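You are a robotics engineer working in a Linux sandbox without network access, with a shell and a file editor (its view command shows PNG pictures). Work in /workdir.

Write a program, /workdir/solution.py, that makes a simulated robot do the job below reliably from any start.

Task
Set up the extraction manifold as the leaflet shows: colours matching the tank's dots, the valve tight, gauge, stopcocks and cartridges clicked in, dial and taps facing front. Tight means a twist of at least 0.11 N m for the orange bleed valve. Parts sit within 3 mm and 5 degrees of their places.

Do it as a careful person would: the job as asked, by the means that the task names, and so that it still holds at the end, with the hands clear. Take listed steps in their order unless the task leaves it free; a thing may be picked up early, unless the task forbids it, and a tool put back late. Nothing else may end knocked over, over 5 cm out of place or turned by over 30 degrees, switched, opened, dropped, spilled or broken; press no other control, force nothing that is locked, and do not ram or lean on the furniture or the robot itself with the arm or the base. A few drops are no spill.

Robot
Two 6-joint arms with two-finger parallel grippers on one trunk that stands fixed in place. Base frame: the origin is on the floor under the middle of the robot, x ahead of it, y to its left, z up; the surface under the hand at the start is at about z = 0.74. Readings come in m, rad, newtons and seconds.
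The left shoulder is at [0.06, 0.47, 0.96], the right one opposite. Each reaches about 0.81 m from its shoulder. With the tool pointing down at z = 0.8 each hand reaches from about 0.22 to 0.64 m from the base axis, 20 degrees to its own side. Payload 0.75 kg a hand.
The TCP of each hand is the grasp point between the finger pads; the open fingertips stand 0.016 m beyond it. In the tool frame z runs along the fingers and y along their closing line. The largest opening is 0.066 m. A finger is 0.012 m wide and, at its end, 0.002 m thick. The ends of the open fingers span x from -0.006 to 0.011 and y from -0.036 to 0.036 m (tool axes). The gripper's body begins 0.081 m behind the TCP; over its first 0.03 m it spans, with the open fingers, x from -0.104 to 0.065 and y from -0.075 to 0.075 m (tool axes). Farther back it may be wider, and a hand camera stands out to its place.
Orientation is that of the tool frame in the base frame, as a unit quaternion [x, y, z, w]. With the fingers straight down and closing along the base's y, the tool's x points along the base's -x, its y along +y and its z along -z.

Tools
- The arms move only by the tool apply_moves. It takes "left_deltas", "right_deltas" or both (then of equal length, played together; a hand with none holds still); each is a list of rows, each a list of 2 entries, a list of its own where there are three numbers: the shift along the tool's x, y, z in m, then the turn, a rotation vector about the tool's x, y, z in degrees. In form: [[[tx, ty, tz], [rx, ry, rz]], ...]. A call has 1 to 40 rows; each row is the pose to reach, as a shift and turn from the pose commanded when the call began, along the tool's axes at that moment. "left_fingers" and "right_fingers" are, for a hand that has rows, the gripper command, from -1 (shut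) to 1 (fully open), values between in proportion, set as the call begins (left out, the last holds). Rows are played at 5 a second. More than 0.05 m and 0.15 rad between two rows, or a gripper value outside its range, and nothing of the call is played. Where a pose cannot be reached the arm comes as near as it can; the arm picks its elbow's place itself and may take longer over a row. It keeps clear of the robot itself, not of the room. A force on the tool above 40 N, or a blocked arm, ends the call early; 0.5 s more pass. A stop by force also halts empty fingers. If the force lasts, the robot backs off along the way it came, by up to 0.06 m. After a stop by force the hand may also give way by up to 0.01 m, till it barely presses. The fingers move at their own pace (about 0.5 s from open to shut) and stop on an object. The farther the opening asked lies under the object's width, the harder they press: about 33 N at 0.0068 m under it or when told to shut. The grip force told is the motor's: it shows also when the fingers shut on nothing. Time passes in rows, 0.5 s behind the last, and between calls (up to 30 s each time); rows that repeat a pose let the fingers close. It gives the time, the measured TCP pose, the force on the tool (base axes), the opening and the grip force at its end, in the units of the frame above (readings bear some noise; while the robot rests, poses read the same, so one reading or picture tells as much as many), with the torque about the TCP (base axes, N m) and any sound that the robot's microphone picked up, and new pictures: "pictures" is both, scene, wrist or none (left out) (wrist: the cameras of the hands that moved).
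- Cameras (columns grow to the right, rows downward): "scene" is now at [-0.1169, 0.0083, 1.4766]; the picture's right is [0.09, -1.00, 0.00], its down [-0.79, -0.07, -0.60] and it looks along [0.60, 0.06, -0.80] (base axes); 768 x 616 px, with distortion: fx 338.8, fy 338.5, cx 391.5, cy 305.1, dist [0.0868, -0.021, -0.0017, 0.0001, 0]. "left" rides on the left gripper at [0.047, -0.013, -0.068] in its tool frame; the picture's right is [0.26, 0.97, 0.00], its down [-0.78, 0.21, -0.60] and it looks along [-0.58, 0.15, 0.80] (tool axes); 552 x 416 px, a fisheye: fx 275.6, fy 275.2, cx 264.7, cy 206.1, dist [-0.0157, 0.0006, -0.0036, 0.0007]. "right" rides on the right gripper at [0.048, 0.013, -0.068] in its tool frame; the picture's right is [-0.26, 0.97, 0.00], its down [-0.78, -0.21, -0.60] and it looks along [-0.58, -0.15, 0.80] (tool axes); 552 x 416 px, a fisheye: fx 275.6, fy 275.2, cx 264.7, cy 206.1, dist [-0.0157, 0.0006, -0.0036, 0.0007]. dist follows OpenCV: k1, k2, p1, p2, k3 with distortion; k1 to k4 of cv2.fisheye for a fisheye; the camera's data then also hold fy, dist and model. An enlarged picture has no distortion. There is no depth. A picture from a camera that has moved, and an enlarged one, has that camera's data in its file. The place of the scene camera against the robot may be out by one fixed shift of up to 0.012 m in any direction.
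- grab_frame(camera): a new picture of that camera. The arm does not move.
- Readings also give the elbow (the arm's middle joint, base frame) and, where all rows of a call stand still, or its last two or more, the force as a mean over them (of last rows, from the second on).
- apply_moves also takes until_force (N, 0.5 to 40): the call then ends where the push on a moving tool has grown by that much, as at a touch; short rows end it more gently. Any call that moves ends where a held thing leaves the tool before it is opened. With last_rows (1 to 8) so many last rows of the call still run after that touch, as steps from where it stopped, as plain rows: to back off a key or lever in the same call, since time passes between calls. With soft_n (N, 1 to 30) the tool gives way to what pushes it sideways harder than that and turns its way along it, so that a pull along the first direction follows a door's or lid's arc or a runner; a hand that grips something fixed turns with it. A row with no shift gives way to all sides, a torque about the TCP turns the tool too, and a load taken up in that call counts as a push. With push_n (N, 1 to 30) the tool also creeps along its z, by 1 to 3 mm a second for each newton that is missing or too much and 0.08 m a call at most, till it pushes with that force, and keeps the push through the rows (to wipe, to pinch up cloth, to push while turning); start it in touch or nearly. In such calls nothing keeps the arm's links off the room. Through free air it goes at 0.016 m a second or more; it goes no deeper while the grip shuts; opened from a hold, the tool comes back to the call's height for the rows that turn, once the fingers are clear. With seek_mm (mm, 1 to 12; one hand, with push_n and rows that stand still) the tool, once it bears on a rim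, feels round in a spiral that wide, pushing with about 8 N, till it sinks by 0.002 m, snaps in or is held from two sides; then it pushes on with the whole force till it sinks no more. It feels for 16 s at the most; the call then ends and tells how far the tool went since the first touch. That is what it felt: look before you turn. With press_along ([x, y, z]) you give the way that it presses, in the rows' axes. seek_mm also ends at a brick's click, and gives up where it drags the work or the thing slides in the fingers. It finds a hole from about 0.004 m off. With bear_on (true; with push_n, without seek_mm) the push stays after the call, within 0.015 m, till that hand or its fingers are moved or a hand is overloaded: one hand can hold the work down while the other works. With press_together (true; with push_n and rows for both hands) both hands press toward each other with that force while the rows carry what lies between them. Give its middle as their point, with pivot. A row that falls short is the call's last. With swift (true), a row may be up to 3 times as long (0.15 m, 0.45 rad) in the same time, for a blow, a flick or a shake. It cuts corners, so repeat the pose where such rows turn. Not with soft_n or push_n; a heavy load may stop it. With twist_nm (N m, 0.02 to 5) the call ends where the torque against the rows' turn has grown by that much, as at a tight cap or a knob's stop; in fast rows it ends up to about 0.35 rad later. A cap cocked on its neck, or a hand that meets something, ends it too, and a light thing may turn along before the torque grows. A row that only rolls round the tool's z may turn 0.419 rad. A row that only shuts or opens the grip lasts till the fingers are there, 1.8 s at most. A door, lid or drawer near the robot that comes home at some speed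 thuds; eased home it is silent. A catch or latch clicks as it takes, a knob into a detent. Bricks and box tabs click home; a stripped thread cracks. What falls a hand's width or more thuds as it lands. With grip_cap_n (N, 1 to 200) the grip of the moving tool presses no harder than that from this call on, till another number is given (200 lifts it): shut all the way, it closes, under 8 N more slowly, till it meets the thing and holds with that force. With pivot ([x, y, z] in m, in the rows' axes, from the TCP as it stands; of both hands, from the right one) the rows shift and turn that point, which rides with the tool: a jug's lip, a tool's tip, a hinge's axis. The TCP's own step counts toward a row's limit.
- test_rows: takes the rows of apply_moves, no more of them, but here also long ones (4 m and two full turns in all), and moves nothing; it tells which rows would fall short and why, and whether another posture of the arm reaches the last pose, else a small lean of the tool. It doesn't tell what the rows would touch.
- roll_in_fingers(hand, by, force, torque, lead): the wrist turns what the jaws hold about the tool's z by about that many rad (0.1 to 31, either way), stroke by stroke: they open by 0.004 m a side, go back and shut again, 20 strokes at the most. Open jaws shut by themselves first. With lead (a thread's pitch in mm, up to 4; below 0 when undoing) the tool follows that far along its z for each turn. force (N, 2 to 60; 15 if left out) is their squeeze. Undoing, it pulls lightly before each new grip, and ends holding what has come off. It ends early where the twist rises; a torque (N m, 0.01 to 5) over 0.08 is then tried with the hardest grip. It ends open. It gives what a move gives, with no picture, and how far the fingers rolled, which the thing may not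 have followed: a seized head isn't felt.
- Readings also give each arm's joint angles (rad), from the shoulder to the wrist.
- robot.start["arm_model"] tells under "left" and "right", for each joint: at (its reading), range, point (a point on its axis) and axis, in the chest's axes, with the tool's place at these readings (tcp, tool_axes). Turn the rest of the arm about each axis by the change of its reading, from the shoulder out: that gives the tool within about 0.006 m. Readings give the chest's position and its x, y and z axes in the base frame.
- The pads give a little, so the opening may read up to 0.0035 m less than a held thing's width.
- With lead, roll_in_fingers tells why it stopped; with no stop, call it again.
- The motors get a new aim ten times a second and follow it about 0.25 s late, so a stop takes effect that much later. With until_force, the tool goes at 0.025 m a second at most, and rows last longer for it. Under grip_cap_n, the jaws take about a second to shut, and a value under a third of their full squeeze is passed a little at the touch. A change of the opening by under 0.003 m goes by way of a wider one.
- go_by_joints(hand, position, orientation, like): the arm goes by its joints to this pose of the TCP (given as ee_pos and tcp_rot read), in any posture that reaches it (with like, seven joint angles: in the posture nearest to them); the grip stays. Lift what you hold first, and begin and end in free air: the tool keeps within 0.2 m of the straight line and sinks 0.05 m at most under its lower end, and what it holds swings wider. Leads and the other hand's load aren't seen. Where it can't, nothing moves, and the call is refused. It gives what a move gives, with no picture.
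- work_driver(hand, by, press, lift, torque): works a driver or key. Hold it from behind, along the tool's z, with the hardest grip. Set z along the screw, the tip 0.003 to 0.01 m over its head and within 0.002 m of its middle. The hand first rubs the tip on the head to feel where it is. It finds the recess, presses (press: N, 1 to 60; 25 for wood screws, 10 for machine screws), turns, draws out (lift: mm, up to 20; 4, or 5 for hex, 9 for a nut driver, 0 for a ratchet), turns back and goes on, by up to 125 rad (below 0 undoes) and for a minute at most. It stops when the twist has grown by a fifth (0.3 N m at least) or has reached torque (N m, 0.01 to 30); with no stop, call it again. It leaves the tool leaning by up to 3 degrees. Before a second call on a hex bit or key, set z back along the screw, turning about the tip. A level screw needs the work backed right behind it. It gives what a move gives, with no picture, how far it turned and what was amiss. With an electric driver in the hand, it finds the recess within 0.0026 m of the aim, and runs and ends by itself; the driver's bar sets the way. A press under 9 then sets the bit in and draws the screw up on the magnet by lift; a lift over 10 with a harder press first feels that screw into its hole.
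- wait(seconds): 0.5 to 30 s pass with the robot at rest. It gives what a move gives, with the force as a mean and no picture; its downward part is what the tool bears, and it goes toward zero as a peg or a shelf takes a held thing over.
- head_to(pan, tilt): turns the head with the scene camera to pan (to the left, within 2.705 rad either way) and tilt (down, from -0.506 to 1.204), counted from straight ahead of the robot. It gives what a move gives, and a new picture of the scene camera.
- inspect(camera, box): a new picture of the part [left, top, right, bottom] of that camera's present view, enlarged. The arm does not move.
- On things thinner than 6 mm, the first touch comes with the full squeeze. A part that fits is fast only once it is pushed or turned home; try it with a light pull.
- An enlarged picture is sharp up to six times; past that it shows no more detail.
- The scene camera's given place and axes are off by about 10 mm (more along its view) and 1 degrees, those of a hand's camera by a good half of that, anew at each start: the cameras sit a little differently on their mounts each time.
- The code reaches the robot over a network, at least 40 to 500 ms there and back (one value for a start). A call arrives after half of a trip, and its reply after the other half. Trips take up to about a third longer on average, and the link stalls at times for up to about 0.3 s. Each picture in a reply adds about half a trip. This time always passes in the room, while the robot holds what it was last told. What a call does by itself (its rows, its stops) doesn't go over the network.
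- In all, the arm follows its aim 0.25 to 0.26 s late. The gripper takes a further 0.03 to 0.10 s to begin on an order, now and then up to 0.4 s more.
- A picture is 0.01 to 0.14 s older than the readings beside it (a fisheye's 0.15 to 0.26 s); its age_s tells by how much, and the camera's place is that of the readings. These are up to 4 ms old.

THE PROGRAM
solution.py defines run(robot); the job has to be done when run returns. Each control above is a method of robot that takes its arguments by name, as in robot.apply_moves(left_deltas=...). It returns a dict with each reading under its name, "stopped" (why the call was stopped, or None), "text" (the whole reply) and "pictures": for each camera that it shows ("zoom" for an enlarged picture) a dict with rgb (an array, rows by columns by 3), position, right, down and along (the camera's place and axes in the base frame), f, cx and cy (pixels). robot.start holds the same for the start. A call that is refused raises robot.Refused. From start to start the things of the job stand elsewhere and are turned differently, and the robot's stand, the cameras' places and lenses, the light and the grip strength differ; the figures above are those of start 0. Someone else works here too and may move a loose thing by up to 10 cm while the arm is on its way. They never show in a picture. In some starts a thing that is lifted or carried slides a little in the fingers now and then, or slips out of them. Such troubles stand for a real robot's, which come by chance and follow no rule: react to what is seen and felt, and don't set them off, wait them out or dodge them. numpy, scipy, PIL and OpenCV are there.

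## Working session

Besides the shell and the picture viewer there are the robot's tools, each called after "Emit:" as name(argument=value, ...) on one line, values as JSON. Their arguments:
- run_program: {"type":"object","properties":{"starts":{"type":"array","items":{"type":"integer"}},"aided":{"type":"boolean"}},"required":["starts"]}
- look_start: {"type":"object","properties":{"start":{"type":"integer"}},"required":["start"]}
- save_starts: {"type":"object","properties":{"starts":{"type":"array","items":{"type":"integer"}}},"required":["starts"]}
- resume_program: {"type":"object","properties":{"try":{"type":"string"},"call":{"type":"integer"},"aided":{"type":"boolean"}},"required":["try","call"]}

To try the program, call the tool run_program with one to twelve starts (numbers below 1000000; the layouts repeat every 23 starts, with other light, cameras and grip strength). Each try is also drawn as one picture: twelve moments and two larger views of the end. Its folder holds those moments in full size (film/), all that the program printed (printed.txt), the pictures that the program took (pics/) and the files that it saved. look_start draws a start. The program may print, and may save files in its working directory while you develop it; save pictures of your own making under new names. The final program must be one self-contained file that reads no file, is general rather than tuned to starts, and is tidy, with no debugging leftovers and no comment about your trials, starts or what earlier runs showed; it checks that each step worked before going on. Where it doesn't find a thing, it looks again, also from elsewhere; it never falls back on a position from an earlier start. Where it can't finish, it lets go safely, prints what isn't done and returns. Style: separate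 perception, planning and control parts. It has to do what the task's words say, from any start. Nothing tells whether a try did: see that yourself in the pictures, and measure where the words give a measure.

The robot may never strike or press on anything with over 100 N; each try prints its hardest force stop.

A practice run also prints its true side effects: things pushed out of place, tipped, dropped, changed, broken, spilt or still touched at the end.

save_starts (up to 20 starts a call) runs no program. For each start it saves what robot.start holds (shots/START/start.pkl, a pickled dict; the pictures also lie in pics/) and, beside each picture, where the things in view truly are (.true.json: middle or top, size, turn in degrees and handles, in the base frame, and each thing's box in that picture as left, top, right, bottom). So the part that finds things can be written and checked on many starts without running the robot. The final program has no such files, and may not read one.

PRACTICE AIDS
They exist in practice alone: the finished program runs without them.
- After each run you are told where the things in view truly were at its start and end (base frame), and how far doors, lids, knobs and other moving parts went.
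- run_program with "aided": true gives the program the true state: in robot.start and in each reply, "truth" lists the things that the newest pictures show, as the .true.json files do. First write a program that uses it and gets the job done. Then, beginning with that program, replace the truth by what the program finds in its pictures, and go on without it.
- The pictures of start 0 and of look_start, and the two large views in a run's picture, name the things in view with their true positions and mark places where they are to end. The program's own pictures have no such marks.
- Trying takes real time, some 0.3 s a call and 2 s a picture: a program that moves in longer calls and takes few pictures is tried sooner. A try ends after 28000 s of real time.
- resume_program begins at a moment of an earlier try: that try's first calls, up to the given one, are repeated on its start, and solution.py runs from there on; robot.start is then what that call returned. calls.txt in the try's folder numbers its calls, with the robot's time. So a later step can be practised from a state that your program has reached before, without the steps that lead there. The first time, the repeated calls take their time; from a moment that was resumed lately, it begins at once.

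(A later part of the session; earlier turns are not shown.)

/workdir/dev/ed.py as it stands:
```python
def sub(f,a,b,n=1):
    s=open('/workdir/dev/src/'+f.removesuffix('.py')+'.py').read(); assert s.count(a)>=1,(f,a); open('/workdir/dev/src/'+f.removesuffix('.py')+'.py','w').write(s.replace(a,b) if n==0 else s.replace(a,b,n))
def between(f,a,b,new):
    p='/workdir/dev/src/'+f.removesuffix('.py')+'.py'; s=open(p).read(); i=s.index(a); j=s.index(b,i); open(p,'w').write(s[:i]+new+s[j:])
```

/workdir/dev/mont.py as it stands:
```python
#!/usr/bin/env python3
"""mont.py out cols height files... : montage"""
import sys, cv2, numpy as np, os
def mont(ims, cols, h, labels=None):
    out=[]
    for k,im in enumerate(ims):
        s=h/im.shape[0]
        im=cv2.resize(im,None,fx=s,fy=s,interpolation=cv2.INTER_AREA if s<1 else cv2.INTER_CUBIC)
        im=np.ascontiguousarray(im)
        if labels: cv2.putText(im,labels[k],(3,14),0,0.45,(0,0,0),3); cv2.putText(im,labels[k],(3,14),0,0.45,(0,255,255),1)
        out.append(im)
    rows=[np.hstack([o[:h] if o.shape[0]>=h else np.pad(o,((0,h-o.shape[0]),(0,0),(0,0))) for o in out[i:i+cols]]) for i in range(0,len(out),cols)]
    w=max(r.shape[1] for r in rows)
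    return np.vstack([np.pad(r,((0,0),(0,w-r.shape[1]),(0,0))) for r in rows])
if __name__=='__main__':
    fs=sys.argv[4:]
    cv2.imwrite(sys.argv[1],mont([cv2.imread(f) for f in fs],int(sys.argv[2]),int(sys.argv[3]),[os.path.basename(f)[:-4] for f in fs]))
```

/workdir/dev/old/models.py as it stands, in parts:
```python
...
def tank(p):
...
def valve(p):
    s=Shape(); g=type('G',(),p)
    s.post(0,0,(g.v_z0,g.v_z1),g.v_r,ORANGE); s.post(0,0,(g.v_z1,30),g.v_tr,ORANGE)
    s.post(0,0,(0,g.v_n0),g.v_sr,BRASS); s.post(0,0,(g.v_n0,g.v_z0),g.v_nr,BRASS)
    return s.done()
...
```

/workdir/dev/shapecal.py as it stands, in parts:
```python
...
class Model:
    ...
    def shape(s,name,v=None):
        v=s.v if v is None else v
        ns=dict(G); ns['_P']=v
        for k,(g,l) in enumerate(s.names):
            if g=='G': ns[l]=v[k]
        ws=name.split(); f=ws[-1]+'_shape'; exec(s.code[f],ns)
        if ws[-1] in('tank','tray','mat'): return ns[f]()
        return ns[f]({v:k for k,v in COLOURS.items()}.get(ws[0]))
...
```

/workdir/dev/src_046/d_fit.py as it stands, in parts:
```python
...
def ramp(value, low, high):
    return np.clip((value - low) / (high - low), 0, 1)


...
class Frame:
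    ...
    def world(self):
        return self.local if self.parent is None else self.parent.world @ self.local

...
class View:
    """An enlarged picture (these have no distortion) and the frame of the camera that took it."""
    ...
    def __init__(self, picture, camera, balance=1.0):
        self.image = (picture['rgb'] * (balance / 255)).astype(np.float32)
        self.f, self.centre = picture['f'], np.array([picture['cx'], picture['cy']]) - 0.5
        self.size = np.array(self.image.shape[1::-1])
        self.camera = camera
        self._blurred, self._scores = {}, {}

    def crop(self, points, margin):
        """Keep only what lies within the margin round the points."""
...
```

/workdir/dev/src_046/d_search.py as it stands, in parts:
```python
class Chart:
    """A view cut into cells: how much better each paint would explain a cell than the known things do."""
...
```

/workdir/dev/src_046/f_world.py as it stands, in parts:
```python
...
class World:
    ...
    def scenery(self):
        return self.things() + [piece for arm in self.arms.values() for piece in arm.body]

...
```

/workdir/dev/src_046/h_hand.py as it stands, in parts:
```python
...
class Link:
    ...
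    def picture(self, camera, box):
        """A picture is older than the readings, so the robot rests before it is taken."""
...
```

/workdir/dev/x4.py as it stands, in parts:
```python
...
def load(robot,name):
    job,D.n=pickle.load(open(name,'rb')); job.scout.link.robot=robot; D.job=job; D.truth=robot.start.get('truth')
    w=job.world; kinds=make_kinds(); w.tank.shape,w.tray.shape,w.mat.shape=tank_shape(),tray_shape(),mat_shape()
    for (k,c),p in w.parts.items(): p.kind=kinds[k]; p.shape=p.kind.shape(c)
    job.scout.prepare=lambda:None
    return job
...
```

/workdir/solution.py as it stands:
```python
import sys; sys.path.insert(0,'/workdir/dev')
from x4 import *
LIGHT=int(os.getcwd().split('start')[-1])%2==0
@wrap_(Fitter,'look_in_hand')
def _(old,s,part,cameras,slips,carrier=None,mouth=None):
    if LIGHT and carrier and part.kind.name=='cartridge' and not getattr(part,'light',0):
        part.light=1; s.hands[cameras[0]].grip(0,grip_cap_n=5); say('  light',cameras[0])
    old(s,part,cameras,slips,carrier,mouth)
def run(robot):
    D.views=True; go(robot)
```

```bash
cd /workdir; sed -n '1,40p' dev/src/b_solid.py; cat runs/046_start78/pics/011_zoom.json | head -c 600; cat dev/t_paint.py | head -30
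```

```text
# ======================================================================================
# Shapes
# ======================================================================================

PAINTS = np.arange(17)
(UNKNOWN, RED, YELLOW, GREEN, BLUE, ORANGE, LIT_ORANGE, BRASS, WHITE, BLACK, GLOSSY, GREY, MINT, TABLE, HOLE, GLASS,
 ROBOT) = PAINTS.tolist()
COLOURS = {RED: 'red', YELLOW: 'yellow', GREEN: 'green', BLUE: 'blue'}
VAGUE = (UNKNOWN, HOLE)
NO_EDGES, TOP_EDGES, ALL_EDGES = range(3)


class Shape:
    """Six-sided blocks and round rods in a thing's own frame. They are entered in mm; glass is solid but unseen."""

    FACES = [(0, 1, 3, 2), (4, 6, 7, 5), (0, 4, 5, 1), (2, 3, 7, 6), (0, 2, 6, 4), (1, 5, 7, 3)]
    EDGES = [(i, i | b) for i in range(8) for b in (1, 2, 4) if not i & b]

    def __init__(self):
        self.blocks, self.rods = [], []

    def block(self, corners, paint, traced=ALL_EDGES):
        """Corners in the order of a box's: z changes fastest, then y, then x."""
        self.blocks.append((np.array(corners, float) * MM, paint, NO_EDGES if paint == GLASS else traced))

    def box(self, x, y, z, paint, traced=ALL_EDGES):
        self.block(list(itertools.product(sorted(x), sorted(y), sorted(z))), paint, traced)

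    def rod(self, a, b, radius, paint, bore=0.0, traced=ALL_EDGES):
        self.rods.append((np.array(a, float) * MM, np.array(b, float) * MM, radius * MM, bore * MM, paint,
                          NO_EDGES if paint == GLASS else traced))

    def post(self, x, y, z, radius, paint, bore=0.0, traced=ALL_EDGES):
        self.rod((x, y, z[0]), (x, y, z[1]), radius, paint, bore, traced)

    def done(self):
        self.corners = corners = np.array([b[0] for b in self.blocks]).reshape(-1, 8, 3)
        quads = corners[:, self.FACES]
        normals = unit(np.cross(quads[:, :, 2] - quads[:, :, 0], quads[:, :, 3] - quads[:, :, 1]))
{"position": [-0.1131, -0.0, 1.4808], "right": [-0.0004, -1.0, 0.0], "down": [-0.7699, 0.0003, -0.6382], "along": [0.6382, -0.0002, -0.7699], "f": 406.0, "cx": 390.9, "cy": 303.4, "age_s": 0.035}import sys; sys.path.insert(0,'/workdir/dev')
from t_yaw import *
rows=[]
for k,f in enumerate(sorted(glob.glob('/workdir/runs/%s/view*.pkl'%sys.argv[1]))):
    d=pickle.load(open(f,'rb')); n=d['targets'][0]
    if not n or (d['scene'] and k%3): continue
    lg=open(os.path.dirname(f)+'/log.txt').read(); i=int(f[-7:-4])
    d,v,things,body=load(f); tg=[things[t] for t in d['targets'] if t in things]
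    if not tg: continue
    e=Edges(v,tg,list(things.values())+body)
    if len(e)<30: continue
    e.search(4); ok=(e.worth*np.exp(-.5*(e.offsets/1.5)**2)).sum(1)>.12
    if ok.mean()<.25: continue
    for s,p in zip((1,-1),e.paints):
        rgb=v.colours((e.pixels+s*2.5*e.normals)[:,None],0.6)[:,0]; hsv=cv2.cvtColor(rgb[None].astype(np.float32),cv2.COLOR_RGB2HSV)[0]
        rows.append(np.column_stack([np.full(len(p),d['scene']),p,hsv,paint_scores(rgb[None])[0][np.arange(len(p)),p],ok]))
np.save('/tmp/paint%s.npy'%sys.argv[2],np.vstack(rows))
```

```bash
cd /workdir; export OPENBLAS_NUM_THREADS=1; cat > dev/t_wide.py <<'E'
"""Paint maps of a run's wide survey view."""
import sys; sys.path.insert(0,'/workdir/dev')
import x4; from x4 import *
def pic(f):
    p=json.load(open(f[:-4]+'.json')); p['rgb']=cv2.imread(f)[:,:,::-1].copy(); return p
out=[]
for run in sys.argv[1:]:
    d='/workdir/runs/'+run; j,n=pickle.load(open(d+'/valve.pkl','rb')); w=j.world
    fs=sorted(glob.glob(d+'/pics/0[0-4]*_zoom.png')); ps=[pic(f) for f in fs]
    p=[p for p in ps if 430<p['f']<640][0]; v=View(p,w.camera,w.eyes.balances['scene']).crop(w.tank.world[:3,3]+np.array([[-0.22,-0.56,0],[-0.22,0.56,0],[0.25,0,0.08]]),.008)
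    for t in [w.tray,w.mat,*w.parts.values()]: t.found=False
    c=Chart(v,w.scenery(),3); print(run,'balance',w.eyes.balances['scene'].round(2))
    im=(v.image[:,:,::-1]*255).clip(0,255).astype(np.uint8); g=lambda k:cv2.resize((c.gains[k].clip(0,1)*255).astype(np.uint8),im.shape[1::-1],interpolation=0)
    cv2.imwrite('/tmp/v%d.png'%len(out),np.hstack([im,np.dstack([g(BLACK),g(WHITE),g(GREY)])])); out.append('/tmp/v%d.png'%len(out))
    hsv=cv2.cvtColor(v.image,cv2.COLOR_RGB2HSV)
    for name,t in (('lid',w.parts['lid',None]),): pass
os.system('python3 /workdir/dev/mont.py /tmp/m.png 2 300 '+' '.join(out))
E
python3 dev/t_wide.py 046_start78 046_start102 046_start70 046_start72 046_start73 046_start75 046_start76 046_start103; grep -h "^SURVEY" runs/046_*/log.txt | awk '$3<60' | cut -c1-150; sed -n '/def balance/,/^$/p' dev/src/d_fit.py
```

```text
046_start78 balance [0.75 0.79 0.85]
046_start102 balance [0.77 0.84 0.92]
046_start70 balance [0.75 0.76 0.75]
046_start72 balance [0.91 0.93 0.98]
046_start73 balance [0.63 0.65 0.7 ]
046_start75 balance [0.87 0.82 0.79]
046_start76 balance [0.82 0.81 0.83]
046_start103 balance [0.83 0.81 0.81]
SURVEY call 27 tank [ 0.547 -0.029  0.74 ] lost ['mat', 'lid'] lying []
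SURVEY call 20 tank [ 0.588 -0.113  0.741] lost [] lying []
SURVEY call 19 tank [ 0.535 -0.088  0.741] lost [] lying []
SURVEY call 23 tank [ 0.5   -0.081  0.741] lost [] lying []
SURVEY call 22 tank [0.582 0.017 0.741] lost [] lying ['yellow stopcock', 'yellow cartridge', 'blue cartridge']
SURVEY call 24 tank [0.515 0.053 0.741] lost [] lying []
SURVEY call 25 tank [0.493 0.055 0.741] lost ['mat', 'gauge'] lying ['valve']
SURVEY call 30 tank [0.547 0.006 0.741] lost ['mat', 'gauge', 'rack', 'lid'] lying ['green stopcock']
    def balance(self, things):
        """The gain for each channel that gives the table its known colour."""
        pixels = np.mgrid[:self.size[0]:8, :self.size[1]:8].reshape(2, -1).T
        x, y, _ = self.at_height(pixels, TABLE_TOP).T
        pixels = pixels[(self.cast(things, pixels)[1] == TABLE) & (x > 0.3) & (x < 0.8) & (np.abs(y) < 0.5)]
        rgb = self.image[pixels[:, 1], pixels[:, 0]]
        if len(rgb) < 200:
            return np.ones(3)
        blueness = rgb[:, 2] - rgb[:, 0]
        return np.clip(self.TABLE_COLOUR / np.median(rgb[blueness >= np.median(blueness)], axis=0), 0.6, 1.6)
```

View /tmp/m.png

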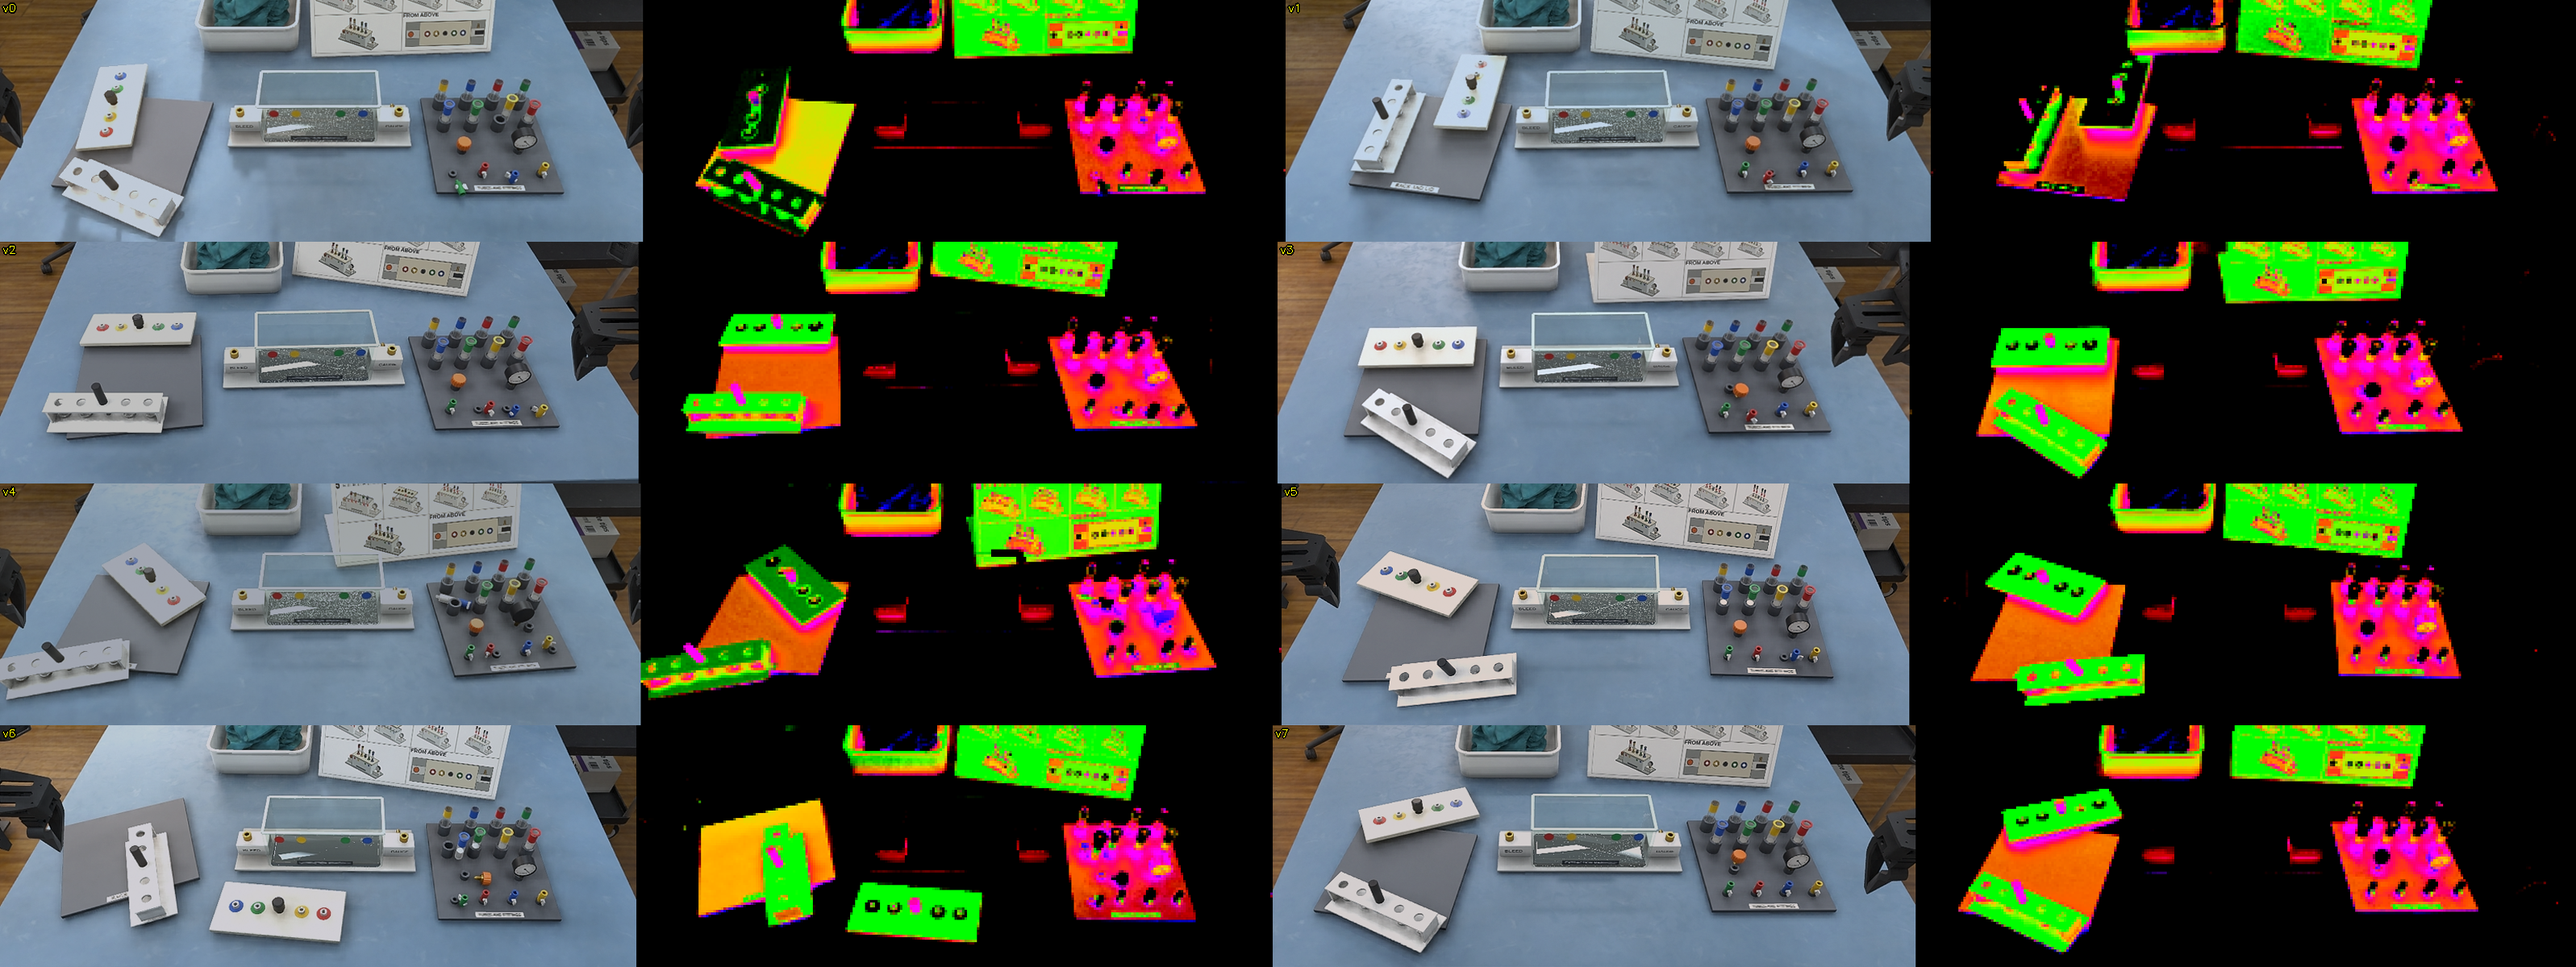

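```bash
cd /workdir; cat runs/045_start*/solution.py | head -30; ls mosaics | tr '\n' ' '; cp runs/045_start49/solution.py dev/old/mosaic_stub.py
```

```text
import sys; sys.path.insert(0,'/workdir/dev')
from x4 import *
def run(robot):
    j=D.job=Job(robot); k=int(os.getcwd().split('start')[-1])
    j.mover.park(*SIDES)
    r=robot.head_to(pan=0.0,tilt=0.88); whole=r['pictures']['scene']; truth={t['name']:t for t in r['truth']}; tiles=[]
    for y in (170,260,350):
        for x in range(70,600,116):
            r=robot.inspect(camera='scene',box=[x,y,x+128,y+103]); p=r['pictures']['zoom']; p['rgb']=cv2.imencode('.jpg',p['rgb'],[1,96])[1]; tiles.append(p)
            truth.update({t['name']:t for t in r.get('truth') or []})
    pickle.dump(dict(start=robot.start,whole=whole,tiles=tiles,truth=truth,reply={k:v for k,v in D.reply.items() if k!='pictures'}),open('/workdir/mosaics/%d.pkl'%k,'wb'))
import sys; sys.path.insert(0,'/workdir/dev')
from x4 import *
def run(robot):
    j=D.job=Job(robot); k=int(os.getcwd().split('start')[-1])
    j.mover.park(*SIDES)
    r=robot.head_to(pan=0.0,tilt=0.88); whole=r['pictures']['scene']; truth={t['name']:t for t in r['truth']}; tiles=[]
    for y in (170,260,350):
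        for x in range(70,600,116):
            r=robot.inspect(camera='scene',box=[x,y,x+128,y+103]); p=r['pictures']['zoom']; p['rgb']=cv2.imencode('.jpg',p['rgb'],[1,96])[1]; tiles.append(p)
            truth.update({t['name']:t for t in r.get('truth') or []})
    pickle.dump(dict(start=robot.start,whole=whole,tiles=tiles,truth=truth,reply={k:v for k,v in D.reply.items() if k!='pictures'}),open('/workdir/mosaics/%d.pkl'%k,'wb'))
import sys; sys.path.insert(0,'/workdir/dev')
from x4 import *
def run(robot):
    j=D.job=Job(robot); k=int(os.getcwd().split('start')[-1])
    j.mover.park(*SIDES)
    r=robot.head_to(pan=0.0,tilt=0.88); whole=r['pictures']['scene']; truth={t['name']:t for t in r['truth']}; tiles=[]
    for y in (170,260,350):
        for x in range(70,600,116):
0.pkl 2.pkl 24.pkl 29.pkl 3.pkl 31.pkl 32.pkl 33.pkl 34.pkl 4.pkl 47.pkl 49.pkl 5.pkl 50.pkl 53.pkl 56.pkl 7.pkl 79.pkl world0.pkl world1.pkl world10.pkl world11.pkl world2.pkl world3.pkl world4.pkl world5.pkl world6.pkl world7.pkl world8.pkl world9.pkl 
```

```bash
cd /workdir; cp dev/old/mosaic_stub.py solution.py
PYTHONPATH=dev python3 - <<'E'
from ed import *
sub('d_fit','''        self.image = (picture['rgb'] * (balance / 255)).astype(np.float32)
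''','''        rgb = picture['rgb'] / 255
        burnt = ramp(rgb.min(2, keepdims=True), 0.85, 0.98)
        self.image = ((1 - burnt) * rgb * balance + burnt * max(np.max(balance), 0.8)).astype(np.float32)
''')
E
```

```text
(no output)
```

Emit:
run_program(starts=[76,78,102,73,117,120], aided=true)

```text
start 76: the program ran to its end; ended at 23 s after 22 calls; force stops 0; side effects: none; picture: runs/047_start76/film.png
truly, at the start (base frame, m): white tube rack middle [0.409, 0.402, 0.794], turned 21.0 degrees; cream manifold lid middle [0.332, 0.139, 0.762], turned 85.0 degrees; red collection tube middle [0.533, -0.297, 0.787], turned -90.0 degrees; yellow collection tube middle [0.533, -0.189, 0.787], turned -90.0 degrees; green collection tube middle [0.533, -0.351, 0.787], turned -90.0 degrees; blue collection tube middle [0.533, -0.243, 0.787], turned -90.0 degrees; red stopcock middle [0.354, -0.243, 0.766], turned -90.0 degrees; red extraction cartridge middle [0.473, -0.351, 0.786], turned -90.0 degrees; yellow stopcock middle [0.354, -0.351, 0.766], turned -90.0 degrees; yellow extraction cartridge middle [0.473, -0.297, 0.786], turned -90.0 degrees; green stopcock middle [0.351, -0.2, 0.765], turned 118.0 degrees; green extraction cartridge middle [0.473, -0.243, 0.786], turned -90.0 degrees; blue stopcock middle [0.354, -0.297, 0.766], turned -90.0 degrees; blue extraction cartridge middle [0.46, -0.21, 0.786], turned 160.0 degrees; vacuum gauge middle [0.414, -0.324, 0.78], turned -90.0 degrees; orange bleed valve middle [0.403, -0.247, 0.763], turned -6.0 degrees
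truly, at the end (base frame, m): white tube rack middle [0.409, 0.402, 0.794], turned 21.0 degrees; cream manifold lid middle [0.332, 0.139, 0.762], turned 85.0 degrees; red collection tube middle [0.533, -0.297, 0.787], turned -90.0 degrees; yellow collection tube middle [0.533, -0.189, 0.787], turned -90.0 degrees; green collection tube middle [0.533, -0.351, 0.787], turned -90.0 degrees; blue collection tube middle [0.533, -0.243, 0.787], turned -90.0 degrees; red stopcock middle [0.354, -0.243, 0.766], turned -90.0 degrees; red extraction cartridge middle [0.473, -0.351, 0.786], turned -90.0 degrees; yellow stopcock middle [0.354, -0.351, 0.766], turned -90.0 degrees; yellow extraction cartridge middle [0.473, -0.297, 0.786], turned -90.0 degrees; green stopcock middle [0.351, -0.2, 0.765], turned 118.0 degrees; green extraction cartridge middle [0.473, -0.243, 0.786], turned -90.0 degrees; blue stopcock middle [0.354, -0.297, 0.766], turned -90.0 degrees; blue extraction cartridge middle [0.46, -0.21, 0.786], turned 160.0 degrees; vacuum gauge middle [0.414, -0.324, 0.78], turned -90.0 degrees; orange bleed valve middle [0.403, -0.247, 0.763], turned -6.0 degrees

start 78: the program ran to its end; ended at 22 s after 22 calls; force stops 0; side effects: none; picture: runs/047_start78/film.png
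truly, at the start (base frame, m): white tube rack middle [0.355, 0.367, 0.792], turned 68.0 degrees; cream manifold lid middle [0.582, 0.443, 0.772], turned 6.0 degrees; red collection tube middle [0.583, -0.347, 0.787], turned -90.0 degrees; yellow collection tube middle [0.583, -0.239, 0.787], turned -90.0 degrees; green collection tube middle [0.583, -0.401, 0.787], turned -90.0 degrees; blue collection tube middle [0.583, -0.293, 0.787], turned -90.0 degrees; red stopcock middle [0.404, -0.293, 0.766], turned -90.0 degrees; red extraction cartridge middle [0.523, -0.401, 0.786], turned -90.0 degrees; yellow stopcock middle [0.404, -0.401, 0.766], turned -90.0 degrees; yellow extraction cartridge middle [0.538, -0.362, 0.786], turned -73.0 degrees; green stopcock middle [0.378, -0.25, 0.755], turned -79.0 degrees; green extraction cartridge middle [0.523, -0.293, 0.786], turned -90.0 degrees; blue stopcock middle [0.393, -0.34, 0.765], turned 139.0 degrees; blue extraction cartridge middle [0.523, -0.239, 0.786], turned -90.0 degrees; vacuum gauge middle [0.464, -0.374, 0.78], turned -90.0 degrees; orange bleed valve middle [0.464, -0.266, 0.765], turned -90.0 degrees
truly, at the end (base frame, m): white tube rack middle [0.355, 0.367, 0.792], turned 68.0 degrees; cream manifold lid middle [0.582, 0.443, 0.772], turned 6.0 degrees; red collection tube middle [0.583, -0.347, 0.787], turned -90.0 degrees; yellow collection tube middle [0.583, -0.239, 0.787], turned -90.0 degrees; green collection tube middle [0.583, -0.401, 0.787], turned -90.0 degrees; blue collection tube middle [0.583, -0.293, 0.787], turned -90.0 degrees; red stopcock middle [0.404, -0.293, 0.766], turned -90.0 degrees; red extraction cartridge middle [0.523, -0.401, 0.786], turned -90.0 degrees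; yellow stopcock middle [0.404, -0.401, 0.766], turned -90.0 degrees; yellow extraction cartridge middle [0.538, -0.362, 0.786], turned -73.0 degrees; green stopcock middle [0.378, -0.25, 0.755], turned -79.0 degrees; green extraction cartridge middle [0.523, -0.293, 0.786], turned -90.0 degrees; blue stopcock middle [0.393, -0.34, 0.765], turned 139.0 degrees; blue extraction cartridge middle [0.523, -0.239, 0.786], turned -90.0 degrees; vacuum gauge middle [0.464, -0.374, 0.78], turned -90.0 degrees; orange bleed valve middle [0.464, -0.266, 0.765], turned -90.0 degrees

start 102: the program ran to its end; ended at 25 s after 22 calls; force stops 0; side effects: none; picture: runs/047_start102/film.png
truly, at the start (base frame, m): white tube rack middle [0.526, 0.393, 0.794], turned 175.0 degrees; cream manifold lid middle [0.633, 0.242, 0.771], turned 176.0 degrees; red collection tube middle [0.583, -0.397, 0.787], turned -90.0 degrees; yellow collection tube middle [0.583, -0.289, 0.787], turned -90.0 degrees; green collection tube middle [0.583, -0.451, 0.787], turned -90.0 degrees; blue collection tube middle [0.583, -0.343, 0.787], turned -90.0 degrees; red stopcock middle [0.384, -0.328, 0.765], turned -70.0 degrees; red extraction cartridge middle [0.523, -0.451, 0.786], turned -90.0 degrees; yellow stopcock middle [0.404, -0.451, 0.766], turned -90.0 degrees; yellow extraction cartridge middle [0.523, -0.397, 0.786], turned -90.0 degrees; green stopcock middle [0.404, -0.289, 0.766], turned -90.0 degrees; green extraction cartridge middle [0.523, -0.343, 0.786], turned -90.0 degrees; blue stopcock middle [0.404, -0.397, 0.766], turned -90.0 degrees; blue extraction cartridge middle [0.523, -0.289, 0.786], turned -90.0 degrees; vacuum gauge middle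 [0.464, -0.424, 0.78], turned -90.0 degrees; orange bleed valve middle [0.464, -0.316, 0.765], turned -90.0 degrees
truly, at the end (base frame, m): white tube rack middle [0.526, 0.393, 0.794], turned 175.0 degrees; cream manifold lid middle [0.633, 0.242, 0.771], turned 176.0 degrees; red collection tube middle [0.583, -0.397, 0.787], turned -90.0 degrees; yellow collection tube middle [0.583, -0.289, 0.787], turned -90.0 degrees; green collection tube middle [0.583, -0.451, 0.787], turned -90.0 degrees; blue collection tube middle [0.583, -0.343, 0.787], turned -90.0 degrees; red stopcock middle [0.384, -0.328, 0.765], turned -70.0 degrees; red extraction cartridge middle [0.523, -0.451, 0.786], turned -90.0 degrees; yellow stopcock middle [0.404, -0.451, 0.766], turned -90.0 degrees; yellow extraction cartridge middle [0.523, -0.397, 0.786], turned -90.0 degrees; green stopcock middle [0.404, -0.289, 0.766], turned -90.0 degrees; green extraction cartridge middle [0.523, -0.343, 0.786], turned -90.0 degrees; blue stopcock middle [0.404, -0.397, 0.766], turned -90.0 degrees; blue extraction cartridge middle [0.523, -0.289, 0.786], turned -90.0 degrees; vacuum gauge middle [0.464, -0.424, 0.78], turned -90.0 degrees; orange bleed valve middle [0.464, -0.316, 0.765], turned -90.0 degrees

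start 73: the program ran to its end; ended at 26 s after 22 calls; force stops 0; side effects: none; picture: runs/047_start73/film.png
truly, at the start (base frame, m): white tube rack middle [0.377, 0.473, 0.793], turned 101.0 degrees; cream manifold lid middle [0.599, 0.368, 0.772], turned 45.0 degrees; red collection tube middle [0.589, -0.356, 0.787], turned -85.0 degrees; yellow collection tube middle [0.58, -0.248, 0.787], turned -85.0 degrees; green collection tube middle [0.594, -0.409, 0.787], turned -85.0 degrees; blue collection tube middle [0.585, -0.302, 0.787], turned -85.0 degrees; red stopcock middle [0.405, -0.297, 0.765], turned -121.0 degrees; red extraction cartridge middle [0.534, -0.414, 0.786], turned -85.0 degrees; yellow stopcock middle [0.425, -0.415, 0.765], turned -12.0 degrees; yellow extraction cartridge middle [0.529, -0.36, 0.786], turned -85.0 degrees; green stopcock middle [0.402, -0.263, 0.766], turned -85.0 degrees; green extraction cartridge middle [0.525, -0.307, 0.786], turned -85.0 degrees; blue stopcock middle [0.411, -0.37, 0.766], turned -85.0 degrees; blue extraction cartridge middle [0.542, -0.256, 0.759], turned -25.0 degrees; vacuum gauge middle [0.484, -0.372, 0.78], turned 97.0 degrees; orange bleed valve middle [0.464, -0.285, 0.765], turned -85.0 degrees
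truly, at the end (base frame, m): white tube rack middle [0.377, 0.473, 0.793], turned 101.0 degrees; cream manifold lid middle [0.599, 0.368, 0.772], turned 45.0 degrees; red collection tube middle [0.589, -0.356, 0.787], turned -85.0 degrees; yellow collection tube middle [0.58, -0.248, 0.787], turned -85.0 degrees; green collection tube middle [0.594, -0.409, 0.787], turned -85.0 degrees; blue collection tube middle [0.585, -0.302, 0.787], turned -85.0 degrees; red stopcock middle [0.405, -0.297, 0.765], turned -121.0 degrees; red extraction cartridge middle [0.534, -0.414, 0.786], turned -85.0 degrees; yellow stopcock middle [0.425, -0.415, 0.765], turned -12.0 degrees; yellow extraction cartridge middle [0.529, -0.36, 0.786], turned -85.0 degrees; green stopcock middle [0.402, -0.263, 0.766], turned -85.0 degrees; green extraction cartridge middle [0.525, -0.307, 0.786], turned -85.0 degrees; blue stopcock middle [0.411, -0.37, 0.766], turned -85.0 degrees; blue extraction cartridge middle [0.542, -0.256, 0.759], turned -25.0 degrees; vacuum gauge middle [0.484, -0.372, 0.78], turned 97.0 degrees; orange bleed valve middle [0.464, -0.285, 0.765], turned -85.0 degrees

start 117: the program ran to its end; ended at 22 s after 22 calls; force stops 0; side effects: none; picture: runs/047_start117/film.png
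truly, at the start (base frame, m): white tube rack middle [0.373, 0.383, 0.794], turned -55.0 degrees; cream manifold lid middle [0.599, 0.511, 0.772], turned 180.0 degrees; red collection tube middle [0.583, -0.247, 0.787], turned -90.0 degrees; yellow collection tube middle [0.583, -0.139, 0.787], turned -90.0 degrees; green collection tube middle [0.583, -0.301, 0.787], turned -90.0 degrees; blue collection tube middle [0.583, -0.193, 0.787], turned -90.0 degrees; red stopcock middle [0.404, -0.193, 0.766], turned -90.0 degrees; red extraction cartridge middle [0.533, -0.32, 0.786], turned -137.0 degrees; yellow stopcock middle [0.404, -0.301, 0.766], turned -90.0 degrees; yellow extraction cartridge middle [0.523, -0.247, 0.786], turned -90.0 degrees; green stopcock middle [0.404, -0.139, 0.766], turned -90.0 degrees; green extraction cartridge middle [0.523, -0.193, 0.786], turned -90.0 degrees; blue stopcock middle [0.404, -0.247, 0.766], turned -90.0 degrees; blue extraction cartridge middle [0.523, -0.139, 0.786], turned -90.0 degrees; vacuum gauge middle [0.501, -0.441, 0.757], turned 126.0 degrees; orange bleed valve middle [0.461, -0.19, 0.76], turned -152.0 degrees
truly, at the end (base frame, m): white tube rack middle [0.373, 0.383, 0.794], turned -55.0 degrees; cream manifold lid middle [0.599, 0.511, 0.772], turned 180.0 degrees; red collection tube middle [0.583, -0.247, 0.787], turned -90.0 degrees; yellow collection tube middle [0.583, -0.139, 0.787], turned -90.0 degrees; green collection tube middle [0.583, -0.301, 0.787], turned -90.0 degrees; blue collection tube middle [0.583, -0.193, 0.787], turned -90.0 degrees; red stopcock middle [0.404, -0.193, 0.766], turned -90.0 degrees; red extraction cartridge middle [0.533, -0.32, 0.786], turned -137.0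 degrees; yellow stopcock middle [0.404, -0.301, 0.766], turned -90.0 degrees; yellow extraction cartridge middle [0.523, -0.247, 0.786], turned -90.0 degrees; green stopcock middle [0.404, -0.139, 0.766], turned -90.0 degrees; green extraction cartridge middle [0.523, -0.193, 0.786], turned -90.0 degrees; blue stopcock middle [0.404, -0.247, 0.766], turned -90.0 degrees; blue extraction cartridge middle [0.523, -0.139, 0.786], turned -90.0 degrees; vacuum gauge middle [0.501, -0.441, 0.757], turned 126.0 degrees; orange bleed valve middle [0.461, -0.19, 0.76], turned -152.0 degrees

start 120: the program ran to its end; ended at 25 s after 22 calls; force stops 0; side effects: none; picture: runs/047_start120/film.png
truly, at the start (base frame, m): white tube rack middle [0.437, 0.3, 0.794], turned 60.0 degrees; cream manifold lid middle [0.609, 0.359, 0.772], turned 88.0 degrees; red collection tube middle [0.65, -0.41, 0.787], turned -91.0 degrees; yellow collection tube middle [0.652, -0.302, 0.787], turned -91.0 degrees; green collection tube middle [0.649, -0.464, 0.787], turned -91.0 degrees; blue collection tube middle [0.651, -0.356, 0.787], turned -91.0 degrees; red stopcock middle [0.472, -0.354, 0.766], turned -91.0 degrees; red extraction cartridge middle [0.589, -0.463, 0.786], turned -91.0 degrees; yellow stopcock middle [0.457, -0.47, 0.765], turned -32.0 degrees; yellow extraction cartridge middle [0.59, -0.409, 0.786], turned -91.0 degrees; green stopcock middle [0.473, -0.3, 0.766], turned -91.0 degrees; green extraction cartridge middle [0.591, -0.355, 0.786], turned -91.0 degrees; blue stopcock middle [0.473, -0.438, 0.761], turned 179.0 degrees; blue extraction cartridge middle [0.592, -0.301, 0.786], turned -91.0 degrees; vacuum gauge middle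 [0.538, -0.451, 0.78], turned -127.0 degrees; orange bleed valve middle [0.532, -0.328, 0.765], turned -91.0 degrees
truly, at the end (base frame, m): white tube rack middle [0.437, 0.3, 0.794], turned 60.0 degrees; cream manifold lid middle [0.609, 0.359, 0.772], turned 88.0 degrees; red collection tube middle [0.65, -0.41, 0.787], turned -91.0 degrees; yellow collection tube middle [0.652, -0.302, 0.787], turned -91.0 degrees; green collection tube middle [0.649, -0.464, 0.787], turned -91.0 degrees; blue collection tube middle [0.651, -0.356, 0.787], turned -91.0 degrees; red stopcock middle [0.472, -0.354, 0.766], turned -91.0 degrees; red extraction cartridge middle [0.589, -0.463, 0.786], turned -91.0 degrees; yellow stopcock middle [0.457, -0.47, 0.765], turned -32.0 degrees; yellow extraction cartridge middle [0.59, -0.409, 0.786], turned -91.0 degrees; green stopcock middle [0.473, -0.3, 0.766], turned -91.0 degrees; green extraction cartridge middle [0.591, -0.355, 0.786], turned -91.0 degrees; blue stopcock middle [0.473, -0.438, 0.761], turned 179.0 degrees; blue extraction cartridge middle [0.592, -0.301, 0.786], turned -91.0 degrees; vacuum gauge middle [0.538, -0.451, 0.78], turned -127.0 degrees; orange bleed valve middle [0.532, -0.328, 0.765], turned -91.0 degrees
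```

```bash
cd /workdir; export OPENBLAS_NUM_THREADS=1; sed -i 's/^KS=\[47,/KS=[76,78,102,73,117,120,47,/' dev/fake.py; python3 dev/t_find.py 76 102 117 > /tmp/fa.txt 2>&1 & python3 dev/t_find.py 78 73 120 > /tmp/fb.txt 2>&1; wait; cat /tmp/fa.txt /tmp/fb.txt | cut -c1-170
```

```text
== 76 92s pics 18 bias [ 8. -4. -1.] tank 0.99 tray 0.78 mat NO min sup 0.57 gauge [0 0 0 0 0 0 0 0]
  MISSING gauge
== 102 86s pics 21 bias [20. 12. -1.] tank 0.97 tray 0.67 mat 0.77 min sup 0.73 gauge [  0. 527.   0. 504. 527.]
== 117 93s pics 23 bias [ 50. -18.  -1.] tank 0.99 tray 0.78 mat 0.70 min sup 0.65 gauge [  0.   0.   0. 764. 764.]
   rack err [ 63. -13.   0.] tilt 0/0 dyaw -2 0.92 [19840.     0. 19840.]
   lid err [ 69. -18.   1.] tilt 1/0 dyaw -2 0.97 [34175.     0.     0. 34175.]
   gauge err [-9.  1.  2.] tilt 60/63 dyaw -91 0.91 [  0.   0.   0. 764. 764.]
== 78 84s pics 23 bias [12. -7. -1.] tank 0.98 tray 0.76 mat 0.90 min sup 0.75 gauge [364.   0.   0. 364.]
== 73 87s pics 19 bias [48. -7. -1.] tank 0.85 tray 0.78 mat 0.79 min sup 0.69 gauge [848.   0.   0.   0. 847.]
== 120 86s pics 17 bias [ 38. -13.  -1.] tank 0.93 tray 0.66 mat 0.67 min sup 0.64 gauge [738.   0. 738.]
```

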